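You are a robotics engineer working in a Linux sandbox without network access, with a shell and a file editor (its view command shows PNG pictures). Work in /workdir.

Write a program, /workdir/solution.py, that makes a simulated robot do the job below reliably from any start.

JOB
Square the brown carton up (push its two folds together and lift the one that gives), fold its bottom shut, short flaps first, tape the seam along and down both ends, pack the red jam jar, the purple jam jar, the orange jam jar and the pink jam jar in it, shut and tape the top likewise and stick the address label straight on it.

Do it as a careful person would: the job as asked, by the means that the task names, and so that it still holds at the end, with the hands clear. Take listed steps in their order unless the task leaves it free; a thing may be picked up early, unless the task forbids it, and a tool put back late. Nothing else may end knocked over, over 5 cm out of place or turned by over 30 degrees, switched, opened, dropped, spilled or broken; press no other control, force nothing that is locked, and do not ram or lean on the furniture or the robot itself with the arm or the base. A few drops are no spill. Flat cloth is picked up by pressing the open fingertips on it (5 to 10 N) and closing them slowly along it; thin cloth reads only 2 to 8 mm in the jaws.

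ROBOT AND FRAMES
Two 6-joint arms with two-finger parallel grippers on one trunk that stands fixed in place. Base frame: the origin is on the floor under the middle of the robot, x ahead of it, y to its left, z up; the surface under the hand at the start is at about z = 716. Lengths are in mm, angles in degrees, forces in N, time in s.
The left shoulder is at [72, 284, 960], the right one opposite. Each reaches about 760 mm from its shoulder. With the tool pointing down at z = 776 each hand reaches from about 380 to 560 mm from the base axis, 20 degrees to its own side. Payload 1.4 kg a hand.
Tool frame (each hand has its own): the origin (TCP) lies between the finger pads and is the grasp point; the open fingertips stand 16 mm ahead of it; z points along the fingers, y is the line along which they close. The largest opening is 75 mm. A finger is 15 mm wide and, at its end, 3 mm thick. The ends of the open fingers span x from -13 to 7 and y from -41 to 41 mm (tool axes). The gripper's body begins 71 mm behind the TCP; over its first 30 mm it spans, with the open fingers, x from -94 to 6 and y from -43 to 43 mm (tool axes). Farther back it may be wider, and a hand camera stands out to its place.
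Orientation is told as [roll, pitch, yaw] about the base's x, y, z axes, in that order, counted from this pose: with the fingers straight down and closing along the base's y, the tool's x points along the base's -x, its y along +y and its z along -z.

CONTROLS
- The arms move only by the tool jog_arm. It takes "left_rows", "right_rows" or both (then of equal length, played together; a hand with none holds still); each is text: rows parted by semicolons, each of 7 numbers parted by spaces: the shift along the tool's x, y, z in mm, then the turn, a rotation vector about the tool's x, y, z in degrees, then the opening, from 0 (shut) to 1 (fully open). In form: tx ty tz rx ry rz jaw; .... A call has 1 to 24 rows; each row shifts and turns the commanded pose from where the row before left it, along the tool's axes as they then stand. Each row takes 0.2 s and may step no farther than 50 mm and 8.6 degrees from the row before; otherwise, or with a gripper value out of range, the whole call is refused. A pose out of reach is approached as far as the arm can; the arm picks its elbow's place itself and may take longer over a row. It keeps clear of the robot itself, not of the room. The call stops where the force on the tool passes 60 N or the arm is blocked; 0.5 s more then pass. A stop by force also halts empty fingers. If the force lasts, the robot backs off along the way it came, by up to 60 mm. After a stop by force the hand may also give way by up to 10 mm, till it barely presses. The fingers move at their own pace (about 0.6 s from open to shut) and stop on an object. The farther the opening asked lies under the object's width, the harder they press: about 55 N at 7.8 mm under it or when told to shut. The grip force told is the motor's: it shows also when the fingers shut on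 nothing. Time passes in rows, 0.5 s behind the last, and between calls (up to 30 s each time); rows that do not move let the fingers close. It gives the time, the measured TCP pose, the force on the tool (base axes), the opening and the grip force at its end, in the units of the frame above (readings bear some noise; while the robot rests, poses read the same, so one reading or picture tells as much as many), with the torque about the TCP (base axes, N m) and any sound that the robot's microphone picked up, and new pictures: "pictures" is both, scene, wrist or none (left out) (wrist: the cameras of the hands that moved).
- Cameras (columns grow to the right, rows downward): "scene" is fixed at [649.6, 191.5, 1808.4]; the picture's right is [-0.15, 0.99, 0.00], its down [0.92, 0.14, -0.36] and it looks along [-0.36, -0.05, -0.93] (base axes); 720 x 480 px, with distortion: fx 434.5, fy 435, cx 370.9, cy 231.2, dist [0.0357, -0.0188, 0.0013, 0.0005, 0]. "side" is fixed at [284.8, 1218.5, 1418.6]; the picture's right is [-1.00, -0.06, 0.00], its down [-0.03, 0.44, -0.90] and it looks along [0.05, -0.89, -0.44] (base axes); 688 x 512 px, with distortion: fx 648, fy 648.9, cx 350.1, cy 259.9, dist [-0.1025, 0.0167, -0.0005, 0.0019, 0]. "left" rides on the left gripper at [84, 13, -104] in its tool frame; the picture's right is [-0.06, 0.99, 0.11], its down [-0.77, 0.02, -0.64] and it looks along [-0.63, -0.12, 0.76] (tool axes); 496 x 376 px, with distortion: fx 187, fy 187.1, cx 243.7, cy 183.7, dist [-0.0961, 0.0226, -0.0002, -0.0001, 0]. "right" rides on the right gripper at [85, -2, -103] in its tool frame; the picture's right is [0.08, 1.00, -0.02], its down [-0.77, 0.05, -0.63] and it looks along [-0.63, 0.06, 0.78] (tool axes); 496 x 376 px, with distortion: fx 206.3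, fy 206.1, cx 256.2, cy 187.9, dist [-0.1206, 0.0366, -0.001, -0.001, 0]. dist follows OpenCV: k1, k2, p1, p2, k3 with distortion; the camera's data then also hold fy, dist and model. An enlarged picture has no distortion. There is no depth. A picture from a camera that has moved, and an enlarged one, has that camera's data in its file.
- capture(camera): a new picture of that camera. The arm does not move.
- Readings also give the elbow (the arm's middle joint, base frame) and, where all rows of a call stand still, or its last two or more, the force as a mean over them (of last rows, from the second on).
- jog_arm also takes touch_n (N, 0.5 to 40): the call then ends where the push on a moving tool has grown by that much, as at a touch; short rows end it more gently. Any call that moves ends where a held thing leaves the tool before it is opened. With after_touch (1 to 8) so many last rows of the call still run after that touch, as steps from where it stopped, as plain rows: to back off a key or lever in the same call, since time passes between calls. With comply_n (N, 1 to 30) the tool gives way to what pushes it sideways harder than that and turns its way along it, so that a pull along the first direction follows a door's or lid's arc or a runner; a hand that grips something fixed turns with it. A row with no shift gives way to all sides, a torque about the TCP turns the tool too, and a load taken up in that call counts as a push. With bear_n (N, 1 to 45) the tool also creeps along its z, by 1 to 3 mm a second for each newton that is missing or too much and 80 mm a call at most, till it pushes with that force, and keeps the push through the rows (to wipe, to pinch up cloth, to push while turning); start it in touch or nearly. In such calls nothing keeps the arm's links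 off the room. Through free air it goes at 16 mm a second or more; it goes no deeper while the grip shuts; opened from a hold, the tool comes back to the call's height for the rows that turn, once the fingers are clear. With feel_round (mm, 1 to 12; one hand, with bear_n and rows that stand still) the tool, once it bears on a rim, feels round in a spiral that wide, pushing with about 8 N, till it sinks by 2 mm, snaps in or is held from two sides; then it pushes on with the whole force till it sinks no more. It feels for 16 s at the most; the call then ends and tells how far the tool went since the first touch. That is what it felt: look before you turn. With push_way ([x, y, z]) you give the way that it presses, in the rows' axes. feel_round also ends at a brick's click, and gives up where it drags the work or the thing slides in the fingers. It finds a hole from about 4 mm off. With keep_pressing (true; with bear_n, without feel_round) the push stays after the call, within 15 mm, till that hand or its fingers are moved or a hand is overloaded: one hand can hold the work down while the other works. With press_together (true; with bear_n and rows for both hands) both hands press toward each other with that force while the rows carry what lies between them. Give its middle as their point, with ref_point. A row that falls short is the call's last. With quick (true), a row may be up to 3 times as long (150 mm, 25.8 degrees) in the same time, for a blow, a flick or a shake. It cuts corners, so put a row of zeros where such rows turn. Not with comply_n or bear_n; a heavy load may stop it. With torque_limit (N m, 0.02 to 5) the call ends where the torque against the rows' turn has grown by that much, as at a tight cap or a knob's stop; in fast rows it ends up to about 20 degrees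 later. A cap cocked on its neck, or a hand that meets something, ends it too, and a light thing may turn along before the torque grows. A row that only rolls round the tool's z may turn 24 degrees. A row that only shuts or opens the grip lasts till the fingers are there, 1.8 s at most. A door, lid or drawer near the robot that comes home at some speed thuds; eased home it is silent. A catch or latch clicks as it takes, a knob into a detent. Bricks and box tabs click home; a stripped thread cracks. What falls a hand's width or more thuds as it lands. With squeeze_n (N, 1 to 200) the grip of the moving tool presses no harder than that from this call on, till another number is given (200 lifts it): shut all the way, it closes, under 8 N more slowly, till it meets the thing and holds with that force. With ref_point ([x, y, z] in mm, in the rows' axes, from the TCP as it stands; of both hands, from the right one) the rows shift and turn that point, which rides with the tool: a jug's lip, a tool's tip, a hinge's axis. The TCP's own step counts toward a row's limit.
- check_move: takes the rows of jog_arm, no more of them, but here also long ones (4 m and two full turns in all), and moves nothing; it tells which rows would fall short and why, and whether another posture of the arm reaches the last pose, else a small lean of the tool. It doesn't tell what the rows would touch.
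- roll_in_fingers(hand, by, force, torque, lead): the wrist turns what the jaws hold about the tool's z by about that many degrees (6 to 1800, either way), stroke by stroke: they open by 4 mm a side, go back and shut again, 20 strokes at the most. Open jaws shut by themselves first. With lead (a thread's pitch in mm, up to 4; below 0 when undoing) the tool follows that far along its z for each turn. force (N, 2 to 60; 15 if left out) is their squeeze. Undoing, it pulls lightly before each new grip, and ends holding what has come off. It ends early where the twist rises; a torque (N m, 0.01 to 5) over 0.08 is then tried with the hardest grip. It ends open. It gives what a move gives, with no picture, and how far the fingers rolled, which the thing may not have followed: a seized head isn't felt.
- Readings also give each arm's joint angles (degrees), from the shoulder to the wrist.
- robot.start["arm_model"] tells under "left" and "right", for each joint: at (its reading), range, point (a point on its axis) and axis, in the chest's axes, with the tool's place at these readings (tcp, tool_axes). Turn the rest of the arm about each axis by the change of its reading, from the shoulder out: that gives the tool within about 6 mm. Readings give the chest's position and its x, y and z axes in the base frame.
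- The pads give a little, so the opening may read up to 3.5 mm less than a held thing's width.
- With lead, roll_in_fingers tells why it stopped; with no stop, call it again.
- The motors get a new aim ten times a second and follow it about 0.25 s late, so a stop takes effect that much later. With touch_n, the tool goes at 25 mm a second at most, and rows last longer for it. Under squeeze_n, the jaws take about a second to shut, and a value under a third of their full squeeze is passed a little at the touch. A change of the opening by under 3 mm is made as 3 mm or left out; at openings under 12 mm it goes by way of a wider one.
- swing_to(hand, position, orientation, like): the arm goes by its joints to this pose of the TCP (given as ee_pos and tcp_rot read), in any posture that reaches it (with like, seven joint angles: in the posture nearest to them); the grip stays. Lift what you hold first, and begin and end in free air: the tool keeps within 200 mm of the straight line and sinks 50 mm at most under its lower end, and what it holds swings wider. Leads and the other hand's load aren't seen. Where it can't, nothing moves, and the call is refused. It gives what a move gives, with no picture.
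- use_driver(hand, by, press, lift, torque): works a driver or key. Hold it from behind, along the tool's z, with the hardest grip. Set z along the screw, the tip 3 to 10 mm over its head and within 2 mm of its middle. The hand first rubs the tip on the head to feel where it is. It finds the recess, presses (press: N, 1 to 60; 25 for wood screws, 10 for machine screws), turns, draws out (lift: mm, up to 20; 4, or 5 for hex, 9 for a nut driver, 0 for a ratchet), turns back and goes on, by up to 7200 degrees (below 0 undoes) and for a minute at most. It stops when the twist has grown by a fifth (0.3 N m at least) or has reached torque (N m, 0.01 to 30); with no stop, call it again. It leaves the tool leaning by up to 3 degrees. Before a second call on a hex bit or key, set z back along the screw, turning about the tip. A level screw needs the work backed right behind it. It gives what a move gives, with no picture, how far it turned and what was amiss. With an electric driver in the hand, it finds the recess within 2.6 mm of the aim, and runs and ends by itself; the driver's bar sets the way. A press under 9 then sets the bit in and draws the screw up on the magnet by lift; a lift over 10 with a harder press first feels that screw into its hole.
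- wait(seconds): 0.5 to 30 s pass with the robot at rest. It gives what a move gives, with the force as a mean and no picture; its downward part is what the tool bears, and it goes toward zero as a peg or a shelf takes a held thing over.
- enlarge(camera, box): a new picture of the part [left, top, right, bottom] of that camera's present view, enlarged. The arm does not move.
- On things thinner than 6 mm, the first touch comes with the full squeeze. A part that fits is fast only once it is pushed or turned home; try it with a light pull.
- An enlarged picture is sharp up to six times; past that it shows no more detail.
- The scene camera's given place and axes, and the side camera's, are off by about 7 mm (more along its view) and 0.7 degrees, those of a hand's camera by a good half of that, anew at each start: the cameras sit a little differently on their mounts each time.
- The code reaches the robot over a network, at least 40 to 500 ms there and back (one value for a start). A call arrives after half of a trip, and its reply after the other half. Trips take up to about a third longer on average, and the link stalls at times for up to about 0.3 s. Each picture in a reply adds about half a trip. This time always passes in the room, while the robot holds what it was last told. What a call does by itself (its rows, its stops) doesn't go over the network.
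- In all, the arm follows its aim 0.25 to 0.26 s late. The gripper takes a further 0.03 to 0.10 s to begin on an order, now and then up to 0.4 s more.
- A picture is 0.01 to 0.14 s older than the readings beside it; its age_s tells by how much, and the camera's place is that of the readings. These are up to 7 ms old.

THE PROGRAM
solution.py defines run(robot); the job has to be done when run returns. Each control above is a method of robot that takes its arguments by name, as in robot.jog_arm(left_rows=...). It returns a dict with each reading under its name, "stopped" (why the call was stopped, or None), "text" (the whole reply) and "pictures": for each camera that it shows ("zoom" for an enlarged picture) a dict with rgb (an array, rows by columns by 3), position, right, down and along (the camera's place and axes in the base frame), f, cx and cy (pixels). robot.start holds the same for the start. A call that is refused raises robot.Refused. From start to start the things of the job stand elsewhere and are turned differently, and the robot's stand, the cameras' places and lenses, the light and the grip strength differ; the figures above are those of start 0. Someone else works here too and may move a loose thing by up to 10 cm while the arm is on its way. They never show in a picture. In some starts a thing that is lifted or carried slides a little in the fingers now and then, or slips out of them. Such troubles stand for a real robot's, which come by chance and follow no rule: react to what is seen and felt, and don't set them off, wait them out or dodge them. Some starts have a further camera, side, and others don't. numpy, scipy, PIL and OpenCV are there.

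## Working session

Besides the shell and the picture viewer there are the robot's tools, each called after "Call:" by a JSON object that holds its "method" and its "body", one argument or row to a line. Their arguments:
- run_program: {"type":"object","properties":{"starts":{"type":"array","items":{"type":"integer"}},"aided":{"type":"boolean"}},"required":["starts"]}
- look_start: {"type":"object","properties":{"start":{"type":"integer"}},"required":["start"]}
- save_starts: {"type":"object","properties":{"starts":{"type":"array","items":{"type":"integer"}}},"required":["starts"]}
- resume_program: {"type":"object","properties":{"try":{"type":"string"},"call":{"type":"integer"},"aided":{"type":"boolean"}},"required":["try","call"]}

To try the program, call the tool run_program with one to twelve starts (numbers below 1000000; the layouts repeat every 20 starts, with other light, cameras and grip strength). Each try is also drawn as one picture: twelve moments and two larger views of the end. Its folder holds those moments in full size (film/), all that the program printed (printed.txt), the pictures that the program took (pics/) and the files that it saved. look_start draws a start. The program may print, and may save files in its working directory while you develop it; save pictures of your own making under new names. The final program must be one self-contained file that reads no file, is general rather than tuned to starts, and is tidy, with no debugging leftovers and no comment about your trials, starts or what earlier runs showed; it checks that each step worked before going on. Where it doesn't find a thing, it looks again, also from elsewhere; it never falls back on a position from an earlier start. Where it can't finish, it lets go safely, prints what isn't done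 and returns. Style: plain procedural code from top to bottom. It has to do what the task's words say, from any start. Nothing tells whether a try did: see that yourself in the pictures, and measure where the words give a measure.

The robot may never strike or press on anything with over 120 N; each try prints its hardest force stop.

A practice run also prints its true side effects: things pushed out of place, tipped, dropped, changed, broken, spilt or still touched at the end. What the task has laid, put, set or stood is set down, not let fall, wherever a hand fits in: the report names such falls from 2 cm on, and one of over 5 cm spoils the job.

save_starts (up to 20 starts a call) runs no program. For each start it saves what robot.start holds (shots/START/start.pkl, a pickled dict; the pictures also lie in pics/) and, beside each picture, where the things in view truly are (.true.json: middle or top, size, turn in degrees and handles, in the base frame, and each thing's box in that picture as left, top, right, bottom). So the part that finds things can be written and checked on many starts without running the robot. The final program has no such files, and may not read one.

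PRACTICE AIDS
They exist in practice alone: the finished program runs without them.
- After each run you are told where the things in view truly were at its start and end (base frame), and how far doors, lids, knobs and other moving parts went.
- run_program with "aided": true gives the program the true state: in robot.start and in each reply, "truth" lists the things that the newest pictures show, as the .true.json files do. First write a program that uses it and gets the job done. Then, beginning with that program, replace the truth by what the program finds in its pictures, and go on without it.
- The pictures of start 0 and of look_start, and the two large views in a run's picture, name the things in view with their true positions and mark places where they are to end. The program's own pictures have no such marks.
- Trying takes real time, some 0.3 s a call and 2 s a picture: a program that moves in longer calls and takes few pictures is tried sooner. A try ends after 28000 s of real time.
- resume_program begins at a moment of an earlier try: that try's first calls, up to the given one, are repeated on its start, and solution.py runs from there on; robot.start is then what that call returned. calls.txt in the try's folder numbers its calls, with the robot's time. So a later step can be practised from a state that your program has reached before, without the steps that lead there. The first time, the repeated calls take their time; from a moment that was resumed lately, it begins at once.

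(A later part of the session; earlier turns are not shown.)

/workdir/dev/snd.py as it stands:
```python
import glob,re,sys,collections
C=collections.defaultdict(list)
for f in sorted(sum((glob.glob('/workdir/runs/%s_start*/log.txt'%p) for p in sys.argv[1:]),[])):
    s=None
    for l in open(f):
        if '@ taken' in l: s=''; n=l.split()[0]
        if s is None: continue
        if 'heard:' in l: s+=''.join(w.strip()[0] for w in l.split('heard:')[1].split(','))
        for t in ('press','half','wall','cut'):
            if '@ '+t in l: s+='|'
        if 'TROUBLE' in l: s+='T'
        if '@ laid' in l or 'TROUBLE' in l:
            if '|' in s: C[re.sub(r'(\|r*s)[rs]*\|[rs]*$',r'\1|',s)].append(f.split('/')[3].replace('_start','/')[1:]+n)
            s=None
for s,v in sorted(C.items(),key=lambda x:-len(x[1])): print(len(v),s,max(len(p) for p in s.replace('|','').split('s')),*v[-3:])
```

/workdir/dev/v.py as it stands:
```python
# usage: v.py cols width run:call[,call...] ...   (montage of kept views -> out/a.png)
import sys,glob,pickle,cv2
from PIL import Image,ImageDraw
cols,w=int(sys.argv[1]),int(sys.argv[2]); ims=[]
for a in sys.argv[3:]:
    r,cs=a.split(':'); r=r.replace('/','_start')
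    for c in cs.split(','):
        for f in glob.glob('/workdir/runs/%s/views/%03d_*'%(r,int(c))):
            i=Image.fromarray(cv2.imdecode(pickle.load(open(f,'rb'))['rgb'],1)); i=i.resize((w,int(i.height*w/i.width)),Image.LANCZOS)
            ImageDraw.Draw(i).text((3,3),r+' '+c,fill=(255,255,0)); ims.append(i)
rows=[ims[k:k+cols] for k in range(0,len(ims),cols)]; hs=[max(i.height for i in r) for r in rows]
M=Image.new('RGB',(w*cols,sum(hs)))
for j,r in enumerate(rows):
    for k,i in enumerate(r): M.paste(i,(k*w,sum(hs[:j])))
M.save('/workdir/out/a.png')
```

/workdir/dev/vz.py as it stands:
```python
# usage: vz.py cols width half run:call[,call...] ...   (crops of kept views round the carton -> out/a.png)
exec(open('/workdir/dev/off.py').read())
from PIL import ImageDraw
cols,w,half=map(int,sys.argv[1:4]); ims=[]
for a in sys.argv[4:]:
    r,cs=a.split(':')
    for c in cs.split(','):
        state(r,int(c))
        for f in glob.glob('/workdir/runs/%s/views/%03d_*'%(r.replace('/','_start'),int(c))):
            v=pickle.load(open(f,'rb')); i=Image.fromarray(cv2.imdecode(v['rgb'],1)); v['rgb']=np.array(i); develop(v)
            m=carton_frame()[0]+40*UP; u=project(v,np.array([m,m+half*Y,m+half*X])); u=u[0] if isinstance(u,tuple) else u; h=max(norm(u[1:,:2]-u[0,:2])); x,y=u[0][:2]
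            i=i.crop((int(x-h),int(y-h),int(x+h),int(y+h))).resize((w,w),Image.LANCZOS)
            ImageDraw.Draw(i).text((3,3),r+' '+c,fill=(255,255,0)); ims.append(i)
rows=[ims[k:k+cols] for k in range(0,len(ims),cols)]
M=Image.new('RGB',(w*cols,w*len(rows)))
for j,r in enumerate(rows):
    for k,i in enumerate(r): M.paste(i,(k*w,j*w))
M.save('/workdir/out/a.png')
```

View /workdir/out/a.png

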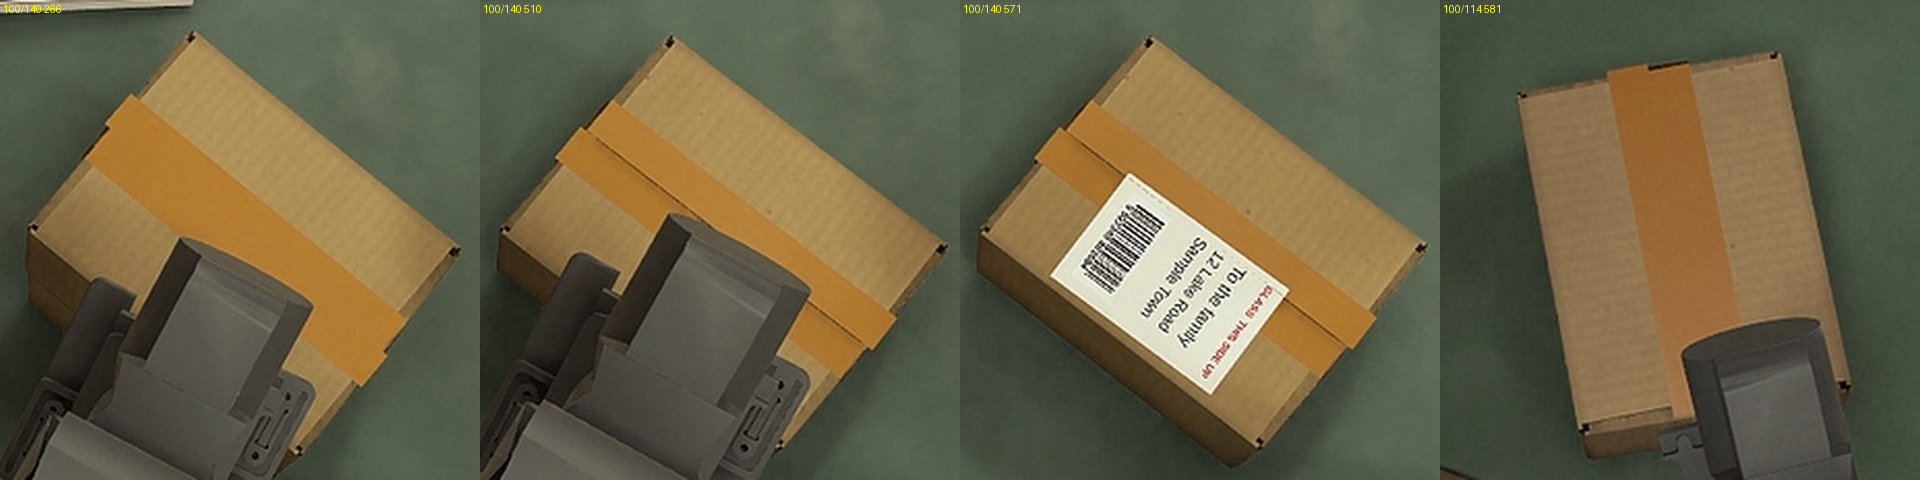

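```bash
cd /workdir && cat src/h_tape.py; for r in 098 099 100; do python3 dev/snd.py $r; done | cut -c1-200 | head -80
```

```text
# ---------------------------------------------------------------- the tape gun

def gun_grasp(for_taping, jaw):
    """The left hand on the gun's handle. For taping it has to sit the other way round, for which the gun must lie across the arm's way."""
    point, R = (vec(-44, -17, -3), lean(X, 8, X)) if for_taping else (vec(-44, -17, 5), lean(X, 3, -X))
    return [hold("left", point, R, jaw, at=0 * X)]


def gun_in_hand(for_taping):
    """The gun's frame in the tool's axes, as a grasp should leave it."""
    _, point, R, *_ = gun_grasp(for_taping, 0.0)[0]
    return -point @ R, R.T


def see_gun(robot):
    S["gun"] = search(robot, "tape gun", find_gun, "left")
    S["things"]["gun"] = gun_boxes(S["gun"])
    return lying(S["gun"], GUN_HEIGHT)


def slide_gun(robot, by):
    """Slides the gun under a fingertip on its hub, for places where the robot's beam is in the way of a grasp."""
    def finger(along=0.0, down=0.0, onward=0.0):
        middle, A = lying(S["gun"], GUN_HEIGHT)
        point = middle + A @ HUB + 26 * UP + by * along - 12 * unit(by)
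        return [hold("left", point, outward("left", point), 0.0, unit(by) * onward - UP * down)]

    reach(robot, ROOM, shifted(finger(), 70 * UP))
    see_gun(robot)
    reach(robot, ROOM, shifted(finger(), 70 * UP))
    work(robot, ROOM, shifted(finger(), 30 * UP), finger(), finger(0, 20), finger(0, 20, 12), finger(1, 20, 12), finger(1, 15), finger(1),
         shifted(finger(1), 70 * UP), step=9)
    peek_gun(robot, "slid")  #DEV
    see_gun(robot)


def short_of_room(place):
    """How much farther out than at a place the gun has to lie for the hand to get round its handle."""
    return next((out for out in range(0, 100, 5) if ease(moved(lying(place + out * X, GUN_HEIGHT), gun_grasp(False, 1.0)), S["things"]) > 8), 0)


def take_gun(robot, for_taping):
    if not for_taping and short_of_room(S["gun"]):
        slide_gun(robot, (short_of_room(S["gun"]) + 15) * X)
    around = gun_grasp(for_taping, 1.0)
    frame = approach(robot, lying(S["gun"], GUN_HEIGHT), shifted(around, 75 * UP), see_gun)
    work(robot, frame, shifted(around, 50 * UP), around)
    grip(robot, 0.0)
    if not 12 < opening("left") < 32:
        raise Trouble("the tape gun was missed")
    S["in hand"] = origin, A = gun_in_hand(for_taping)
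    S["things"].pop("gun")
    take_up(frame, gun_grasp(for_taping, 0.0), np.column_stack([origin + GUN_BALLS[:, :3] @ A.T, GUN_BALLS[:, 3]]), 4, origin + A @ vec(16, -15, 0))
    work(robot, frame, shifted(gun_grasp(for_taping, 0.0), 40 * UP))
    peek_gun(robot, "taken")  #DEV


def lay_gun(robot, for_taping, place):
    frame = lying(place, GUN_HEIGHT)
    reach(robot, frame, shifted(gun_grasp(for_taping, 0.0), 40 * UP), step=22)
    work(robot, frame, gun_grasp(for_taping, 0.0), step=8)
    let_loose("left")
    work(robot, frame, gun_grasp(for_taping, 0.0))
    grip(robot, 0.8)
    work(robot, frame, shifted(gun_grasp(for_taping, 0.8), 75 * UP))
    S["gun"], S["things"]["gun"] = place, gun_boxes(place)
    peek_gun(robot, "laid")  #DEV


def roller_hold(x, z, slant, push=0 * X, y=0.0):
    """The gun with its roller at a place over the seam, its nose slanting down and back."""
    origin, A = S["in hand"]
    nose, back = -vec(cos(slant), 0, sin(slant)), vec(-sin(slant), 0, cos(slant))
    return [hold("left", vec(x, y, z), np.column_stack([nose, back, np.cross(nose, back)]) @ A.T, 0.0, vec(*push), origin + A @ (ROLLER + vec(0, -2.5, 2)))]


def tape_ran():
    """Whether tape was heard to come off the roll, and not to part, since this was last asked."""
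    heard, S["heard"] = S["heard"], []
    return "rip" in heard and "snap" not in heard


def tape_near_half(robot, frame):
    """Rolls the tape up the near wall and on to the middle of the seam.
    Gives the carton's frame as the roller felt it, and whether the tape ran on the wall and on the seam."""
    home_in(robot, frame, roller_hold(-100, 90, 76, y=70) + roller_hold(-135, 75, 74, y=35), step=15)
    home_in(robot, frame, roller_hold(-135, 45, 76, y=20) + roller_hold(-134, 8, 78))
    frame = home_in(robot, frame, roller_hold(-121, 8, 82) + roller_hold(-115.5, 8, 82, (5, 0, 0)), X)
    peek_gun(robot, "press", frame)  #DEV
    S["heard"].clear()
    home_in(robot, frame, roller_hold(-115.5, 20, 82, (5.5, 0, 1)) + roller_hold(-115.5, 42, 80, (5, 0, 1))
            + roller_hold(-112, 60, 75, (3, 0, 0.5)) + roller_hold(-90, 66, 73), step=6)
    on_wall = (S["heard"][-2:] == ["rip"] * 2) | tape_ran()
    frame = home_in(robot, frame, roller_hold(-87, 62, 74, (0.5, 0, -6)) + roller_hold(-42, 62, 76, (0.5, 0, -6)), UP, step=6)
    peek_gun(robot, "half", frame)  #DEV
    return frame, on_wall, tape_ran()


def tape_far_half(robot, frame):
    """Rolls the tape on to the seam's end and down the far wall, and tips the gun till its blade cuts. Tells whether it did."""
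    frame = home_in(robot, frame, roller_hold(30, 62, 65, (0.5, 0, -6)) + roller_hold(55, 62, 50, (0.5, 0, -6)), UP, degrees=3)
    home_in(robot, frame, roller_hold(88, 62, 32, (0, 0, -5)) + roller_hold(108, 62, 30, (0, 0, -2)) + roller_hold(124, 56, 30) + roller_hold(124, 40, 30), degrees=3)
    on_top = tape_ran()
    frame = home_in(robot, frame, roller_hold(115.5, 39, 32, (-5, 0, -1)), X)
    peek_gun(robot, "wall", frame)  #DEV
    S["heard"] = [sound for sound in S["heard"] if sound != "rip"]
    work(robot, frame, roller_hold(115.5, 24, 32, (-5, 0, -1)), step=8)
    whole = on_top and "snap" not in S["heard"]
    home_in(robot, frame, roller_hold(115.5, 10, 32, (-5, 0, -1)))
    whole, S["heard"] = whole and S["heard"][:1] == ["rip"], S["heard"][-1:]
    for slant in (50, 56, 62, 68):
        if "snap" not in S["heard"]:
            work(robot, frame, roller_hold(115.5, 12, slant, (-5, 0, -1)), step=8, degrees=3)
    peek_gun(robot, "cut", frame)  #DEV
    work(robot, frame, roller_hold(115.5, 12, 50), roller_hold(140, 15, 45), roller_hold(140, 100, 45), step=8)
    return whole and "snap" in S["heard"]


def tape_seam(robot):
    """Lays one strip of tape up the near wall, along the seam and down the far wall. The right hand holds the carton and makes way for it."""
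    making_way = [seam_holder(16), seam_holder(0), shifted(seam_holder(0), vec(8, -10, 15)), shifted(side_holder(0), vec(20, 0, 15)), side_holder(0), side_holder(14)]
    for off in (0, 0, 6, -6):
        middle, A = see_standing(robot, (), ("left",))
        take_gun(robot, True)
        reach(robot, (middle, A), roller_hold(-60, 100, 78, y=170), step=25)
        frame, whole, on_seam = tape_near_half(robot, (middle + off * A[:, 1], A))
        if on_seam:
            work(robot, (middle, A), *making_way, step=8)
            whole &= tape_far_half(robot, frame)
            work(robot, frame, roller_hold(20, 150, 60, y=170), step=25)
        else:
            work(robot, frame, roller_hold(-42, 62, 76), roller_hold(-42, 100, 90), roller_hold(-60, 100, 78, y=170))
        lay_gun(robot, True, S["park"])
        if on_seam and whole:
            return work(robot, frame, side_holder(0), shifted(side_holder(0), vec(0, -50, 70)))
        if on_seam:
            work(robot, see_standing(robot, (), ("left",)), *making_way[::-1], step=8)
    raise Trouble("the tape did not run from end to end")


# ---------------------------------------------------------------- turning the carton over

def turn_over(robot):
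    """Lifts the carton by two points under its middle of mass, so that its bottom swings down, and sets it down on that."""
    frame = approach(robot, carton_frame(), wall_clamp(-25, 90, 0, 40), see_standing)
    goal = lying(S["spot"], 0)
    work(robot, frame, wall_clamp(-25, -60, 0, 30), wall_clamp(-25, -60, 0), wall_clamp(-25, -60, 5), step=10)
    work(robot, goal, wall_clamp(-45, 190, 5, 0, 0.5), step=10)
    robot.wait(seconds=3)
    work(robot, goal, wall_clamp(-45, 165, 5), wall_clamp(-10, 140, 5), wall_clamp(25, 106, 5), step=6)
    work(robot, goal, wall_clamp(25, 110, 0), wall_clamp(25, 115, 0, 35), wall_clamp(25, 230, 0, 45))
    note_carton(resting(lying(S["spot"], ON_BOTTOM)[0], (S["spot"][2], 90, 0), 90, 90, np.zeros(4)))
    watch_carton(robot)
    frame, feeler = see_standing(robot), [hold("right", vec(-35, -20, ON_FLAPS - 18), lean(X, 15, -X))]
    swing(robot, aside("left"))
    reach(robot, frame, shifted(feeler, 60 * UP))
    work(robot, frame, feeler, step=8)
    shut = lag_of(frame, *feeler)[2] < -11
    log("feeler", fm(lag_of(frame, *feeler)))  #DEV
    work(robot, frame, shifted(feeler, 60 * UP))
    if shut:
        note_carton(resting(frame[0] + (ON_FLAPS - ON_BOTTOM) * UP, (S["carton"][YAW], 90, 0), 90, 0, np.full(4, 90)))
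        raise Trouble("the carton has not turned over")


# ---------------------------------------------------------------- where to work

def work_spot():
    """Where on the table the standing carton can be folded, taped and turned over."""
    S["in hand"] = gun_in_hand(True)
    stages = [[far_pinch(0.7)], shifted([near_folder(0, 0)], -30 * X), shifted([left_folder(0, 0)], 30 * Y), shifted(right_bender(0, 0.6), 0, 30),
              right_bender(46, 0.0), [both_holder(5), near_holder(90, 6)], [left_folder(90, 11), right_finger(90, 9, 50)], side_holder(14)]
    stages += [roller_hold(*at) for at in ((-130, 75, 78, 0 * X, 35), (-125, 5, 82), (-20, 62, 76), (128, 62, 30), (128, -3, 32), (115, -3, 54))]
    stages += [roller_hold(*at) + seam_holder(16) for at in ((-113, 48, 79), (-134, 8, 78))]
    stages = [moved((height * UP, np.eye(3)), stage) for height in (ON_FLAPS, ON_BOTTOM) for stage in stages]
    bulk = grid(np.linspace(-104, 104, 5), np.linspace(-79, 79, 4), (0, 60, 170), [10])
    places = grid(np.arange(380, 480, 10), np.arange(-130, 170, 10), np.arange(16, 50, 4))
    return best_place(places, bulk, stages, ("carton",), norm((places - (425, -40, 28)) * (1, 0.4, 3)) / 10)


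def gun_park():
    """Where the gun can lie across the left arm's way, clear of the carton as it is squared up and as it stands."""
    bulk = np.vstack([GUN_BALLS + (0, 0, GUN_HEIGHT, 0), [(*point, 0) for point in (HUB, ROLLER, vec(-10, -15, 0))]])
    stages = [shifted(gun_grasp(for_taping, 0.8), height * UP) for for_taping in (False, True) for height in (GUN_HEIGHT, 100)]
    places = grid(np.arange(200, 620, 16), np.arange(100, 640, 16), np.r_[-132:-30:8, 40:140:8])
    del S["things"]["gun"]
    middle, A = lying(squaring_place()[0], 60)
    S["things"]["work"] = [(middle + 20 * A[:, 0], A, vec(235, 130, 60)), (*lying(S["spot"] - (0, 0, 6), 100), vec(125, 100, 100))]
    best = best_place(places, bulk, stages, (), norm(places - S["gun"]) / 40, -10)
    S["things"].update(work=[], gun=gun_boxes(S["gun"]))
    return best
8 r|rrrr|rrrrrrr|rrs| 14 98/88[531] 98/97[238] 98/98[251]
2 r|rrrr|rrrrrr|rrs| 13 98/86[244] 98/91[241]
2 |rrrrr|rrrrrr|rrs| 13 98/89[241] 98/92[255]
1 |rrrr|rrrrrrrr|rrs| 14 98/83[249]
1 r|srrrr|rrrrrr|rrs| 12 98/83[545]
1 r|rrr|rrrrrrr|rrs| 13 98/85[554]
1 rsrsr|rrr|rrrrrrrr|rrs| 14 98/89[545]
1 r|rrrr|rrrrrrrr|rrs| 15 98/91[537]
1 r|rrrr|rrrrrrr|rs| 13 98/92[600]
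1 r|srrrr|rrrrrrrr|rrs| 14 98/97[533]
1 r|rrrrr|rrrrrrr|rrs| 15 98/98[570]
6 r|rrr|rrrrrrr|rrs| 13 99/108[205] 99/111[598] 99/67[464]
4 r|rrrr|rrrrrrr|rrs| 14 99/104[479] 99/109[212] 99/90[536]
3 r|rrr|rrrrrrrr|rrs| 14 99/101[220] 99/105[472] 99/109[462]
3 r|rrr|rrrrrr|rrs| 12 99/101[489] 99/102[224] 99/111[345]
2 r|srrrrr|rrrrrr|rrs| 13 99/102[509] 99/108[453]
2 r|rrrr|rrrrrrrr|rs| 14 99/107[467] 99/67[208]
1 r|rrrr|rrrrrrrr|rrs| 15 99/105[208]
1 |rs| 1 99/106[208]
1 r|srrrr|rrrrrrrr|rrs| 14 99/106[522]
1 r|rrr|rrrrrrr|rs| 12 99/107[211]
1 r|rrrr|rrsr|rrs| 7 99/111[236]
1 r|rrrr|rrrrrr|rrs| 13 99/90[271]
5 r|rrrr|rrrrrrr|rrs| 14 00/118[227] 00/118[487] 00/140[482]
4 r|rrrr|rrrrrr|rrs| 13 00/114[207] 00/116[215] 00/140[238]
2 r|rrr|rrrrrrr|rrs| 13 00/110[494] 00/112[232]
2 r|srrrr|rrrrrrrr|rs| 13 00/112[502] 00/115[480]
2 r|srrrrr|rrrrrrr|rrs| 14 00/116[486] 00/120[524]
2 |rrrr|rrrrrrr|rrs| 13 00/117[219] 00/120[258]
2 r|srrrr|rrrrrrr|rrs| 13 00/117[485] 00/119[641]
1 r|srrrrr|rrrrrr|rrs| 13 00/113[463]
1 rsr|srrrr|rrrrrr|rs| 11 00/114[467]
1 r|rrr|rrrrrrrr|rs| 13 00/114[551]
1 r|rrr|rrrrrrr|rs| 12 00/119[218]
1 r|s| 1 00/119[607]
1 |rrrrr|rrrrrr|rrs| 13 00/131[225]
1 r|srrrr|rrrrrrrr|rrs| 14 00/131[469]
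```

```bash
cd /workdir && cat dev/fs.py | head -40; python3 dev/v.py 4 480 100/112:263,538 100/115:248,515 100/116:247,523 100/120:289,559 100/117:254,518 100/131:259,502
```

```text
# fold statistics: fs.py run which(left|right|far|near)
import glob,re,sys,math
w=sys.argv[2]; k=('left','far','right','near').index(w)
for f in sorted(glob.glob('/workdir/runs/%s_start*/log.txt'%sys.argv[1])):
    o=[]; last=0
    for l in open(f):
        m=re.search(r'\[(\d+)\] +fold (\d+) F([\d.]+) lag (-?\d+) \(([-0-9,]*)\) at \(([-0-9,]*)\).*? ([lr])\(([-0-9,]*)\)',l)
        if not m: continue
        x,y,z=map(float,m.group(8).split(',')); g=int(m.group(2)); o2=re.findall(r' [lr]\(([-0-9,]*)\)',l)[1].split(',')
        kind=('far' if float(o2[0])<-40 else 'left') if m.group(7)=='l' else ('near' if float(o2[0])>50 else 'right')
        if kind!=w: continue
        d={'left':75-y,'right':y+75,'far':100-x,'near':x+100}[w]; n=int(m.group(1))
        o.append(('| ' if n>last+12 else '')+'%s:%s r%.0f'%(g,m.group(5).split(',')[k],math.hypot(d,z-45))+(' s'+m.group(6).split(',')[1] if w=='right' else '')); last=n
    print(f.split('/')[3][-2:],' '.join(o)[:int(sys.argv[3]) if len(sys.argv)>3 else 150])
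```

View /workdir/out/a.png

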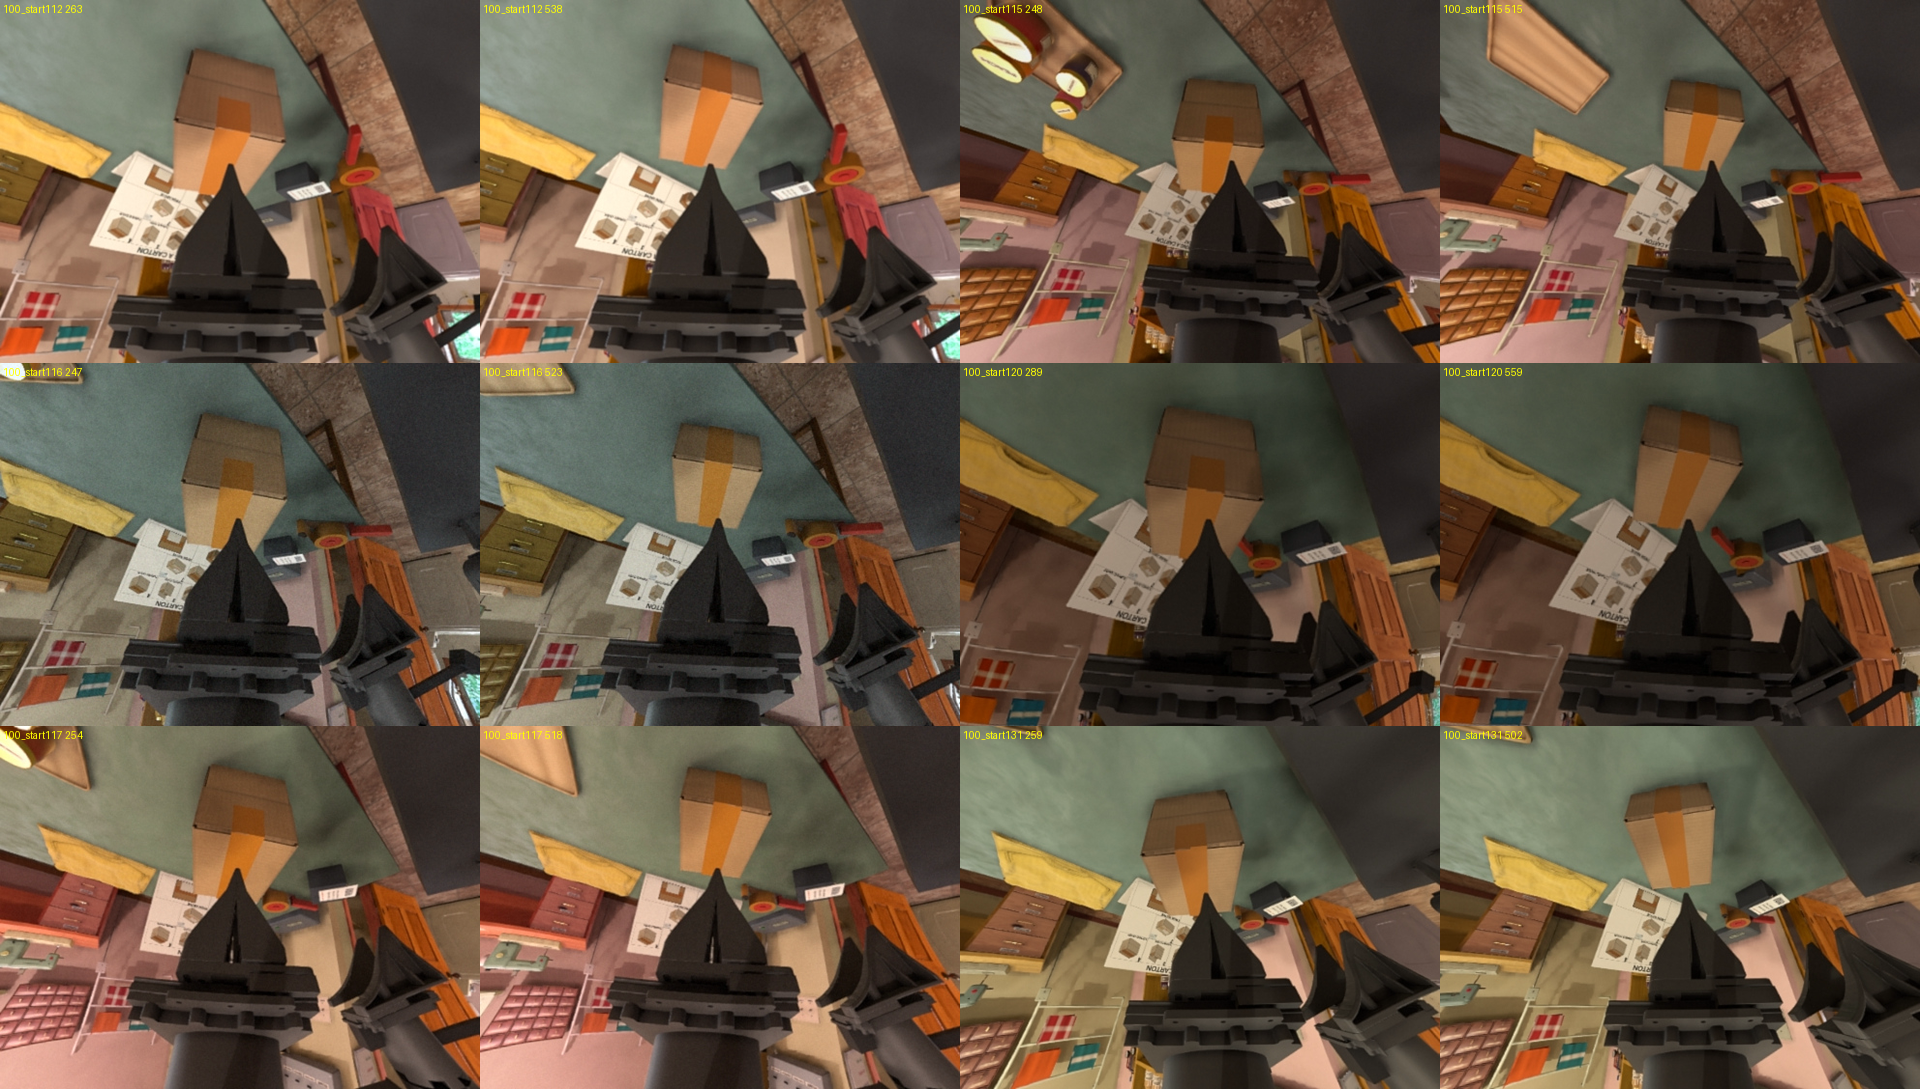

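```bash
cd /workdir && python3 dev/vz.py 3 600 160 100/114:497,498,499,581,582,583; dev/l 100 466 114 | sed -n '1,34p' | cut -c1-140
```

```text
== 114
[467] @ taken g21.8 ['rip', 'snap', 'thud']
[470]    lag (-4,-3,2)
[471]    lag (-3,-2,3)
[472]    >> heard: rip, snap, rip
[472]    lag (-7,-3,2)
[472] @ press roller (-116,3,6) F (4,0,0) R (20,11,55) g21.8 ['thud', 'rip', 'snap', 'rip']
[473]    >> heard: snap, rip, rip
[473]    lag (-3,2,-3)
[474]    >> heard: rip, rip
[474]    lag (7,0,-3)
[475]    lag (0,0,-3)
[475] @ half roller (-42,0,62) F (1,0,-7) R (20,11,52) g21.8 ['rip', 'rip']
[478]    >> heard: rip, rip, rip, rip
[478]    lag (1,0,0)
[479]    >> heard: rip
[479]    lag (-2,0,-1)
[480]    lag (7,-8,5)
[481]    >> heard: rip
[481]    lag (8,-2,0)
[481] @ wall roller (116,2,39) F (-5,-1,0) R (4,-49,52) g21.8 ['rip']
[483]    >> heard: rip
[483]    lag (0,-4,2)
[484]    >> heard: snap, rip, snap
[484] @ cut roller (115,5,1) F (-5,-1,0) R (4,-49,52) g21.8 ['rip', 'snap', 'rip', 'snap']
[493] @ laid g59.8 ['rip', 'snap', 'rip', 'snap']
[499] see 3 (403,41,765) y34 t91 r0 sk92 (90,90,90,90)(54,90,57,90) (0.81,0.86) sd0.7 
[499] TROUBLE the flaps are not shut shut_and_tape:2272
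[500]    ~lean l 11
[502]    ~lean r 10
[507] see 3 (402,42,765) y34 sk93 (90,90,90,90)(54,90,60,90) (0.79,0.58,0.77,0.58) sd0.7 
[510] see 3 (403,41,765) y34 sk93 (90,90,90,90)(54,90,61,90) (0.79,0.65,0.66,0.69,0.78,0.64,0.65,0.57,0.67,0.66,0.72,0.63,0.61,0.70,0.69,0.7
[513] see 3 (403,41,765) y34 sk93 (90,90,90,90)(54,90,61,90) (0.80,0.67,0.69,0.74,0.80,0.73,0.65,0.64,0.68,0.73,0.74,0.63,0.65,0.68,0.74,0.7
[516] see 3 (403,41,764) y34 sk93 (90,90,90,90)(54,90,61,90) (0.80,0.69,0.67,0.70,0.78,0.69,0.66,0.57,0.66,0.68,0.75,0.66,0.63,0.67,0.74,0.8
```

View /workdir/out/a.png

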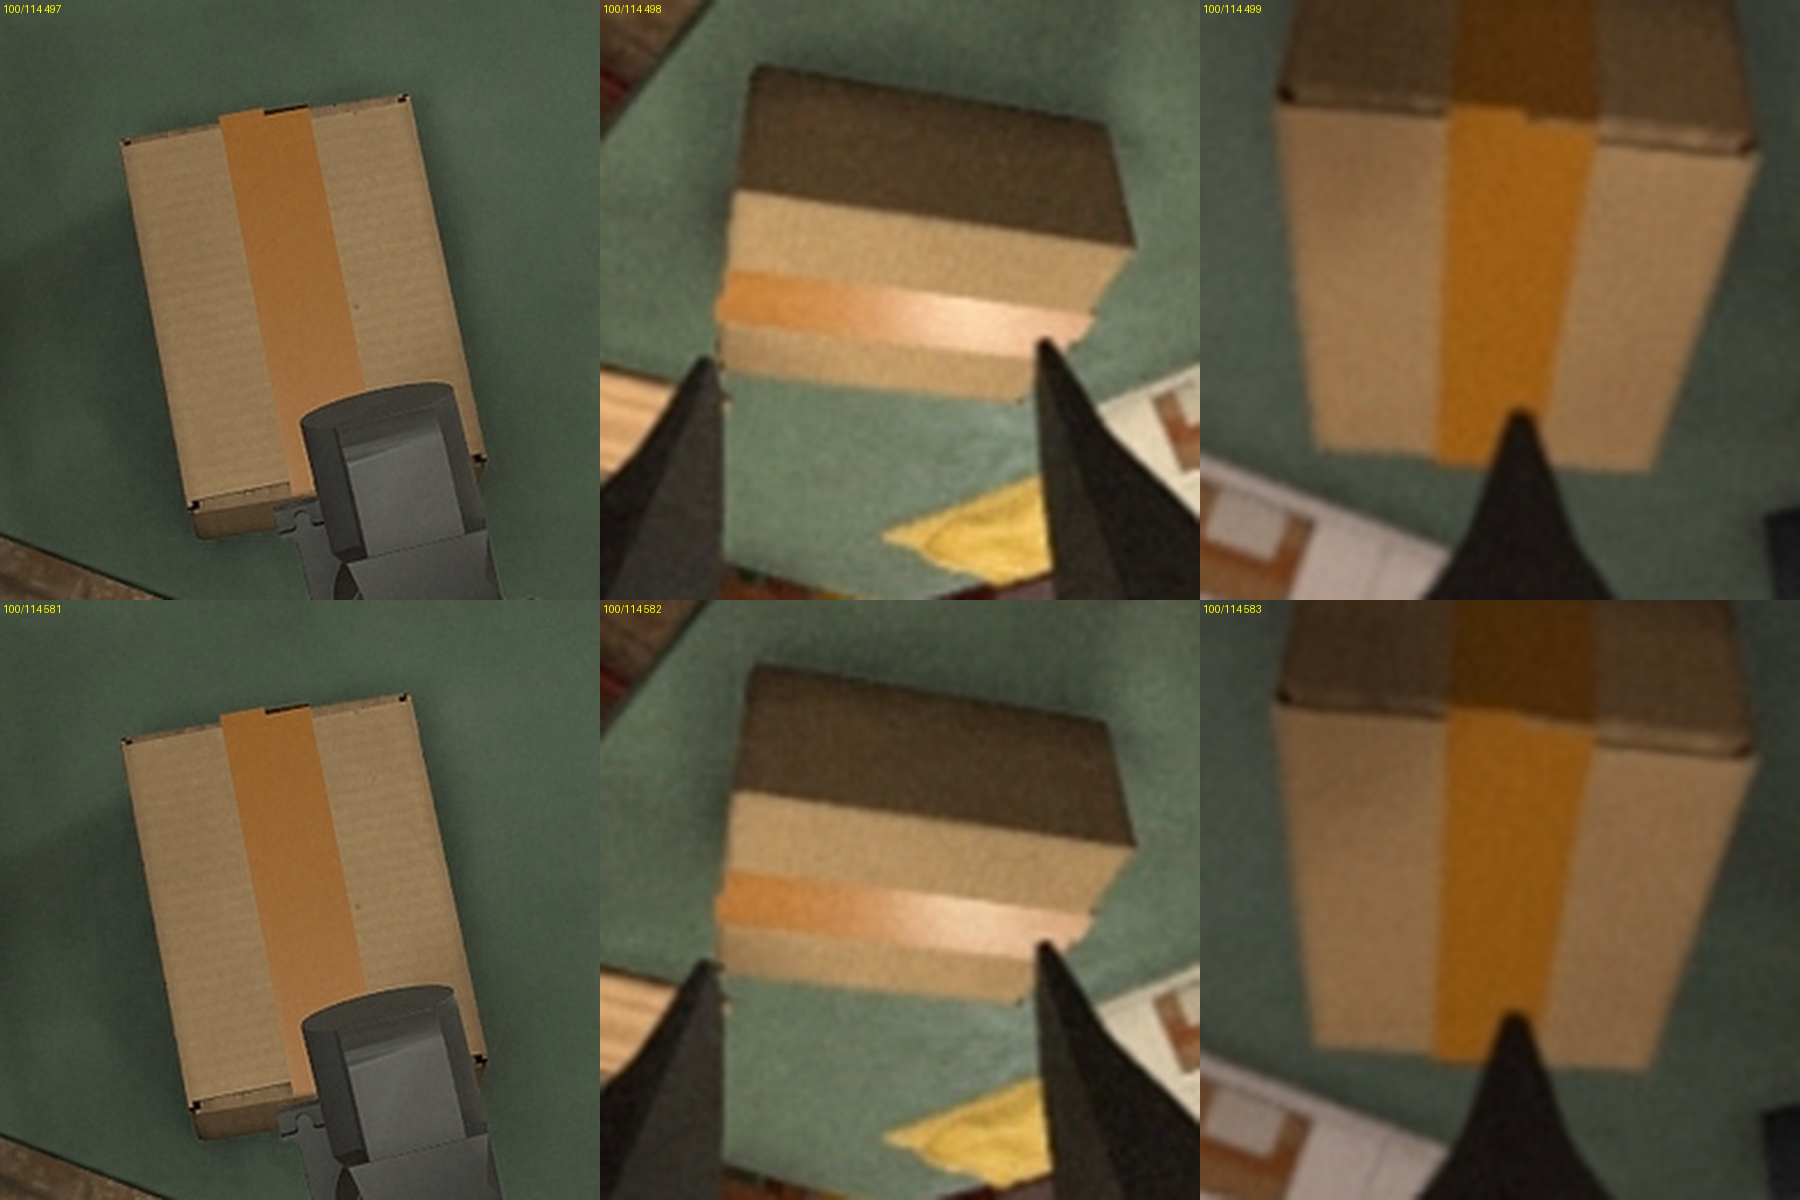

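```bash
cd /workdir && sed -n '1,215p' src/c_vision.py; sed -n '1,40p' src/f_square.py; cat dev/off.py
```

```text
# ---------------------------------------------------------------- pictures

def look(robot, camera, around=None, reach=250.0):
    """A picture with all that is needed to measure in it; the scene camera can enlarge the part around a point."""
    if around is None:
        picture = robot.capture(camera=camera)["pictures"][camera]
    else:
        whole = S["scene"]
        pixels = project(whole, around + reach * np.vstack([np.eye(3), -np.eye(3)]) @ whole["axes"].T)
        box = np.clip([pixels.min(axis=0), pixels.max(axis=0)], 0, whole["rgb"].shape[1::-1])
        picture = robot.enlarge(camera=camera, box=[int(edge) for edge in box.ravel()])["pictures"]["zoom"]
    view = {"camera": camera, "rgb": picture["rgb"], "middle": vec(picture["cx"], picture["cy"]),
            "focal": vec(picture["f"], picture.get("fy", picture["f"])), "dist": vec(*picture.get("dist", np.zeros(5))),
            "told": (vec(*picture["position"]), np.column_stack([picture[key] for key in ("right", "down", "along")])),
            "arms": {hand: (motor_angles(hand), opening(hand) / 75) for hand in HANDS}}
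    keep_view(view)  #DEV
    return develop(view)


def camera_pose(view):
    """Where a camera truly was, by what is known of the joints' and the mounts' errors."""
    camera, (eye, A) = view["camera"], view["told"]
    eye, A = eye + A @ S["mount"][camera][:3], A @ from_rotvec(S["mount"][camera][3:])
    if camera in HANDS:
        q = view["arms"][camera][0]
        (told, true), (T, R) = forward(camera, np.array([q, q + misread(camera, q)]))
        eye, A = rectified(camera, eye, A)
        eye, A = true + R @ T.T @ (eye - told), R @ T.T @ A
    return eye, A


def develop(view):
    """Adds the camera's true pose, the arms, and the colours as they differ from the table's."""
    view["eye"], view["axes"] = camera_pose(view)
    spheres = np.vstack([balls(hand, q + misread(hand, q), jaw) for hand, (q, jaw) in view["arms"].items()])
    view["balls"] = spheres[norm(spheres[:, :3] - view["eye"]) > spheres[:, 3] + 30]
    light = np.log(cv2.GaussianBlur(view["rgb"].astype(np.float32), (0, 0), 0.8) + 4)
    hues = np.dstack([light[..., 0] - light[..., 1], light[..., 1] - light[..., 2], light.mean(axis=2)])
    view["tint"] = S["tint"].get(view["camera"], vec(-0.07, 0.2, 4.6))
    seen = sample(hues, project(view, table_grid(np.arange(280, 620, 8), np.arange(-400, 500, 8))))
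    seen = seen[np.abs(seen - view["tint"]) @ vec(1, 0.3, 0.1) < (0.1 if view["camera"] in S["tint"] else 0.3)]
    if len(seen) > 300:
        cool = seen[:, 0] - seen[:, 1] / 3
        view["tint"] = np.median(seen[np.abs(cool - np.percentile(cool, 25)) < 0.04], axis=0)
    view["hues"] = hues - view["tint"]
    return view


def table_grid(xs, ys, height=0.0):
    return np.stack(np.meshgrid(xs, ys, [S["table"] + height], indexing="ij"), axis=-1)[:, :, 0]


def project(view, points):
    """The pixels of points; not a number for those behind the camera or far to its side."""
    d = (points - view["eye"]) @ view["axes"]
    depth = np.where(d[..., 2] > 0.38 * norm(d), d[..., 2], np.nan)
    x, y, (k1, k2, p1, p2, k3) = d[..., 0] / depth, d[..., 1] / depth, view["dist"]
    r = x * x + y * y
    g = 1 + r * (k1 + r * (k2 + r * k3))
    bent = np.stack([x * g + 2 * p1 * x * y + p2 * (r + 2 * x * x), y * g + p1 * (r + 2 * y * y) + 2 * p2 * x * y], axis=-1)
    return view["middle"] + view["focal"] * bent


def sample(image, pixels):
    """An image's values at a grid of pixels; not a number outside it."""
    pixels = np.nan_to_num(pixels, nan=-9).astype(np.float32)
    return cv2.remap(image.astype(np.float32, copy=False), pixels[..., 0], pixels[..., 1], cv2.INTER_LINEAR, borderValue=(np.nan,) * 3)


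def hidden(view, points, spare=3.0):
    """Which points an arm hides."""
    rays, middles = points - view["eye"], view["balls"][:, :3] - view["eye"]
    along = unit(rays) @ middles.T
    nearest = np.clip(along, 0, norm(rays)[..., None])
    return (norm(middles) ** 2 - 2 * along * nearest + nearest ** 2 < (view["balls"][:, 3] + spare) ** 2).any(axis=-1)


def in_sight(view, points):
    pixels = project(view, points)
    return ((pixels > 4) & (pixels < vec(*view["rgb"].shape[1::-1]) - 5)).all(axis=-1) & ~hidden(view, points)


# Each colour test is above zero for its colour.

def brown(hues):
    return np.minimum(hues[..., 0] / 0.35, (hues[..., 0] + hues[..., 1]) / 0.58) - 0.5


def card(hues):
    return np.minimum(brown(hues), 0.65 - hues[..., 1])


def green(hues):
    return np.minimum(0.085 - np.abs(hues[..., 0] - hues[..., 1] / 3), 0.3 - np.abs(hues[..., 1])) * 6


def red(hues):
    return np.minimum(hues[..., 0] - 0.55, hues[..., 0] - hues[..., 1] - 0.48)


def yellow(hues):
    return hues[..., 1] - 0.6


def white(hues):
    return np.minimum(hues[..., 2] - 0.22, 0.3 - np.abs(hues[..., 0] + hues[..., 1]))


# ---------------------------------------------------------------- finding things

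CELL = 4.0
MAP_X, MAP_Y = np.arange(60, 900, CELL), np.arange(-720, 760, CELL)


def from_above(view, colour, height=0.0):
    """A map of the table as if all in view lay at one height: 1 for the colour, -1 for others, 0 where it isn't seen."""
    points = table_grid(MAP_X, MAP_Y, height)
    return (np.nan_to_num(np.clip(8 * colour(sample(view["hues"], project(view, points))), -1, 1)) * ~hidden(view, points)).astype(np.float32)


def stamp(shape, yaw, reach):
    """A shape, given as a function of its own x and y, drawn on the map's cells."""
    x, y = np.mgrid[-reach:reach + 1:CELL, -reach:reach + 1:CELL]
    return shape(x * cos(yaw) + y * sin(yaw), y * cos(yaw) - x * sin(yaw)).astype(np.float32)


def oblong(x, y, length, width):
    return 1.0 * ((np.abs(x) < length / 2) & (np.abs(y) < width / 2))


def best_match(seen, shape, yaws, reach):
    """How well a shape of signed weights fits a map at best (1 is perfect), and its x, y and yaw there."""
    found = []
    for yaw in yaws:
        weights = stamp(shape, yaw, reach)
        _, score, _, (j, i) = cv2.minMaxLoc(cv2.filter2D(seen, -1, weights / np.abs(weights).sum(), borderType=cv2.BORDER_CONSTANT))
        found.append((score, MAP_X[i], MAP_Y[j], yaw))
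    score, *place = max(found)
    return score, vec(*place)


def pierced(view, points, slabs):
    """Which rays from the camera through the points meet a slab."""
    middles, A, halves = slabs
    start = np.einsum("sj,sjk->sk", view["eye"] - middles, A)
    way = np.einsum("nj,sjk->nsk", points - view["eye"], A) + 1e-9
    one, two = (-halves - start) / way, (halves - start) / way
    return (np.maximum(np.minimum(one, two).max(axis=2), 0) < np.maximum(one, two).min(axis=2)).any(axis=1)


def covered(view, slabs, spare=4.0):
    """A map of where slabs hide the table."""
    points = table_grid(MAP_X, MAP_Y)
    return pierced(view, points.reshape(-1, 3), (*slabs[:2], slabs[2] + spare)).reshape(points.shape[:2])


def on_slabs(slabs, which, local):
    return slabs[0][which] + np.einsum("njk,nk->nj", slabs[1][which], local)


def outline_marks(view, colour, slabs, reach):
    """Points on the slabs' outline, each with the nearest edge of the image across it: slab, place on it, normal, pixel."""
    rim = [(k, *(side * np.eye(3)[1 - run]), *np.eye(3)[run], t)
           for k, half in enumerate(slabs[2]) for run in (0, 1) for side in (1, -1)
           for t in np.linspace(-half[run], half[run], 3 + int(half[run] / 4.5))[1:-1]]
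    rim = np.array(rim)
    which, out, run = rim[:, 0].astype(int), rim[:, 1:4], rim[:, 4:7]
    local = out * slabs[2][which] + run * rim[:, 7:]
    across = unit(np.cross(np.einsum("nj,njk->nk", on_slabs(slabs, which, local) - view["eye"], slabs[1][which]), run))
    across *= np.sign((across * out).sum(axis=1))[:, None]
    local[:, 2] = np.sign(across[:, 2]) * slabs[2][which, 2]
    points, beside = on_slabs(slabs, which, local), on_slabs(slabs, which, local + across / 4)
    keep = in_sight(view, points) & ~pierced(view, beside, slabs) & ~pierced(view, on_slabs(slabs, which, local + 5 * across), slabs)
    which, local, run, points, beside = which[keep], local[keep], run[keep], points[keep], beside[keep]
    if not keep.any():
        return which, local, np.zeros((0, 2)), np.zeros((0, 2))
    pixels = project(view, points)
    normal = unit(project(view, on_slabs(slabs, which, local + run)) - pixels)[:, ::-1] * (1, -1)
    normal *= 4 * ((project(view, beside) - pixels) * normal).sum(axis=1)[:, None]
    steps = np.linspace(-reach, reach, 41)
    values = colour(sample(view["hues"], pixels[:, None] + steps[:, None] * normal[:, None]))
    before, after = values[:, :-1], values[:, 1:]
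    edges = np.where((before > 0) & (after <= 0), steps[:-1] + before / (before - after + 1e-9) * reach / 20, np.inf)
    edge = edges[np.arange(len(edges)), np.abs(edges).argmin(axis=1)]
    pixels += np.where(np.isfinite(edge), edge, np.nan)[:, None] * normal
    steps = np.linspace(-4, 4, 17)
    for _ in range(2):
        hues = sample(view["hues"], pixels[:, None] + steps[:, None] * unit(normal)[:, None])
        fall = np.maximum(-np.diff(np.clip(colour(hues) + 0.5, 0, 1.3) * np.exp(hues[..., 2])), 1e-4) ** 3
        pixels += (fall @ (steps[1:] - 0.25) / fall.sum(axis=1))[:, None] * unit(normal)
    return which, local, normal, pixels


def misfit(view, slabs, marks):
    """How many millimetres each mark lies outside its edge."""
    which, local, normal, pixels = marks
    return ((project(view, on_slabs(slabs, which, local)) - pixels) * normal).sum(axis=1) / (normal ** 2).sum(axis=1)


def fit(views, colour, model, guess, doubt, reaches):
    """Fits the numbers of a model of slabs to the outline of a colour. Gives them, their covariance and the share of the outline found."""
    numbers, free = guess.astype(float), np.flatnonzero(doubt)
    for reach in reaches:
        marks = [outline_marks(view, colour, model(numbers), reach) for view in views]

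        def misses(trial):
            slabs = model(trial)
            return np.concatenate([misfit(view, slabs, found) for view, found in zip(views, marks)])

        miss = misses(numbers)
        slopes = np.column_stack([misses(numbers + 0.1 * np.eye(len(guess))[k]) - miss for k in free]) / 0.1
        seen = np.isfinite(slopes).all(axis=1)
        miss, slopes, change = miss[seen], slopes[seen], np.zeros(len(free))


# ---------------------------------------------------------------- keeping track of the carton

def note_carton(numbers):
    S["carton"], S["things"]["carton"] = numbers, list(zip(*carton_slabs(numbers)))


def relocated(view, numbers):
    """The carton's numbers after a search for its shape all round the place where it was."""
    seen, found = from_above(view, card), []
    for turned in range(-40, 41, 8):
        trial = numbers + turned * np.eye(15)[YAW]
        inside = distance_inside(covered(view, carton_slabs(trial), 0))
        weights = np.where(inside > 0, np.where(inside < 20, 1, 0.4), -1.0 * (inside > -20)).astype(np.float32)
        _, score, _, (j, i) = cv2.minMaxLoc(cv2.matchTemplate(np.pad(seen, 45), weights, cv2.TM_CCORR))
        trial[:2] += vec(i - 45, j - 45) * CELL * (view["eye"][2] - numbers[2]) / (view["eye"][2] - S["table"])
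        found.append((score, *trial))
    return vec(*max(found)[1:])


def see_carton(robot, doubt, cameras=(), free=HANDS, others=()):
    """Measures the carton's numbers that are in doubt, starting from the known ones and from other guesses.
    If it is not plain to see, the free hands make way and look as well."""
    def fitted(guess):
        return fit(views, brown, carton_slabs, guess, doubt, (24, 14, 8, 5, 4))

    for enough, blur, angle in ((0.55, 4, 0), (0.42, 5.5, 12), (0.42, 7, 0)):
        middle = carton_slabs(S["carton"])[0].mean(axis=0)
        views = [look(robot, "scene", middle, 300)] + [look(robot, camera) for camera in cameras]
        fits = [fitted(guess) for guess in (S["carton"], *others)]
        if max(share for *_, share in fits) < 0.8:
            fits += [fitted(fitted(relocated(views[0], guess))[0]) for guess in (S["carton"], *others[:1])]
        numbers, cover, share = max(fits, key=lambda found: found[2] + 0.025 * (found is fits[0]))
        tell_carton(views, numbers, doubt, cover, [f[2] for f in fits])  #DEV
        if share > enough and cover[0, 0] + cover[1, 1] < blur ** 2:
            return note_carton(numbers)
        cameras = free
        swing(robot, **{hand: watching(hand, middle, angle if hand == "left" else -angle) for hand in free})
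    raise Trouble("the carton was not found")
import glob,sys,os
for _f in sorted(glob.glob('/workdir/src/[a-y]_*.py'))+['/workdir/dev/devlib2.py']: exec(compile(open(_f).read(),_f,'exec'))
os.makedirs('/tmp/w',exist_ok=True); os.chdir('/tmp/w'); os.system('rm -rf /tmp/w/my /tmp/w/log.txt /tmp/w/moves.pkl')
def read_pose(h): return vec(*S['reading'][h+'_ee_pos']),Rotation.from_euler('xyz',S['reading'][h+'_tcp_rot'],degrees=True).as_matrix()@DOWN_POSE
def loads(f):
    with open(f,'rb') as fh:
        while True:
            try: yield pickle.load(fh)
            except EOFError: return
class Fake:
    Refused=Exception
    def __init__(s,n):
        s.start=pickle.load(open('/workdir/shots/%d/start.pkl'%n,'rb')); s.r=dict(s.start); S['reading']=s.r; s.p={h:read_pose(h) for h in HANDS}
    def capture(s,camera):
        pic=dict(s.start['pictures'][camera])
        if camera in HANDS:
            k=S['reading']; S['reading']=s.start; p0,R0=read_pose(camera); S['reading']=k; p,R=s.p[camera]; D=R@R0.T
            pic['position']=p+D@(pic['position']-p0)
            for k in ('right','down','along'): pic[k]=D@pic[k]
        return dict(s.r,pictures={camera:pic})
    def enlarge(s,camera,box): return dict(s.r,pictures={'zoom':s.start['pictures'][camera]})
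    def swing_to(s,**k): return dict(s.r)
    def wait(s,seconds): s.r['clock']+=seconds; return dict(s.r)
    def jog_arm(s,**k):
        for h in HANDS:
            if h+'_rows' not in k: continue
            rows=np.array([r.split() for r in k[h+'_rows'].split(';')],float); assert len(rows)<=24 and norm(rows[:,:3]).max()<=50 and norm(rows[:,3:6]).max()<=8.6,rows
            p,R=s.p[h]
            for r in rows: p,R=p+R@r[:3],R@from_rotvec(r[3:6])
            s.p[h]=p,R; s.r[h+'_ee_pos']=list(p); s.r[h+'_tcp_rot']=list(Rotation.from_matrix(R@DOWN_POSE).as_euler('xyz',degrees=True)); s.r[h+'_finger_gap']=75*r[6]
        s.r['clock']+=len(rows)*.2+.8; s.r['text']='clock'
        return dict(s.r)
def state(r,n=10**6):
    r=r.replace('/','_start'); k=max(k for k in (int(f[:-4]) for f in os.listdir(f'/workdir/runs/{r}/state')) if k<=n)
    S.clear(); S.update(pickle.load(open(f'/workdir/runs/{r}/state/{k}.pkl','rb'))); return k
def pair(a,b):
    g=norm(a[:,None,:3]-b[None,:,:3])-a[:,None,3]-b[None,:,3]; return '%.0f%s'%(g.min(),fm(np.unravel_index(g.argmin(),g.shape)))
def onto(a,slabs):
    g=np.array([box_gap(a[:,None],*s) for s in zip(*slabs)]); return ' '.join('s%d:%.0f(b%d)'%(k,x.min(),x.argmin()) for k,x in enumerate(g) if x.min()<15)
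```

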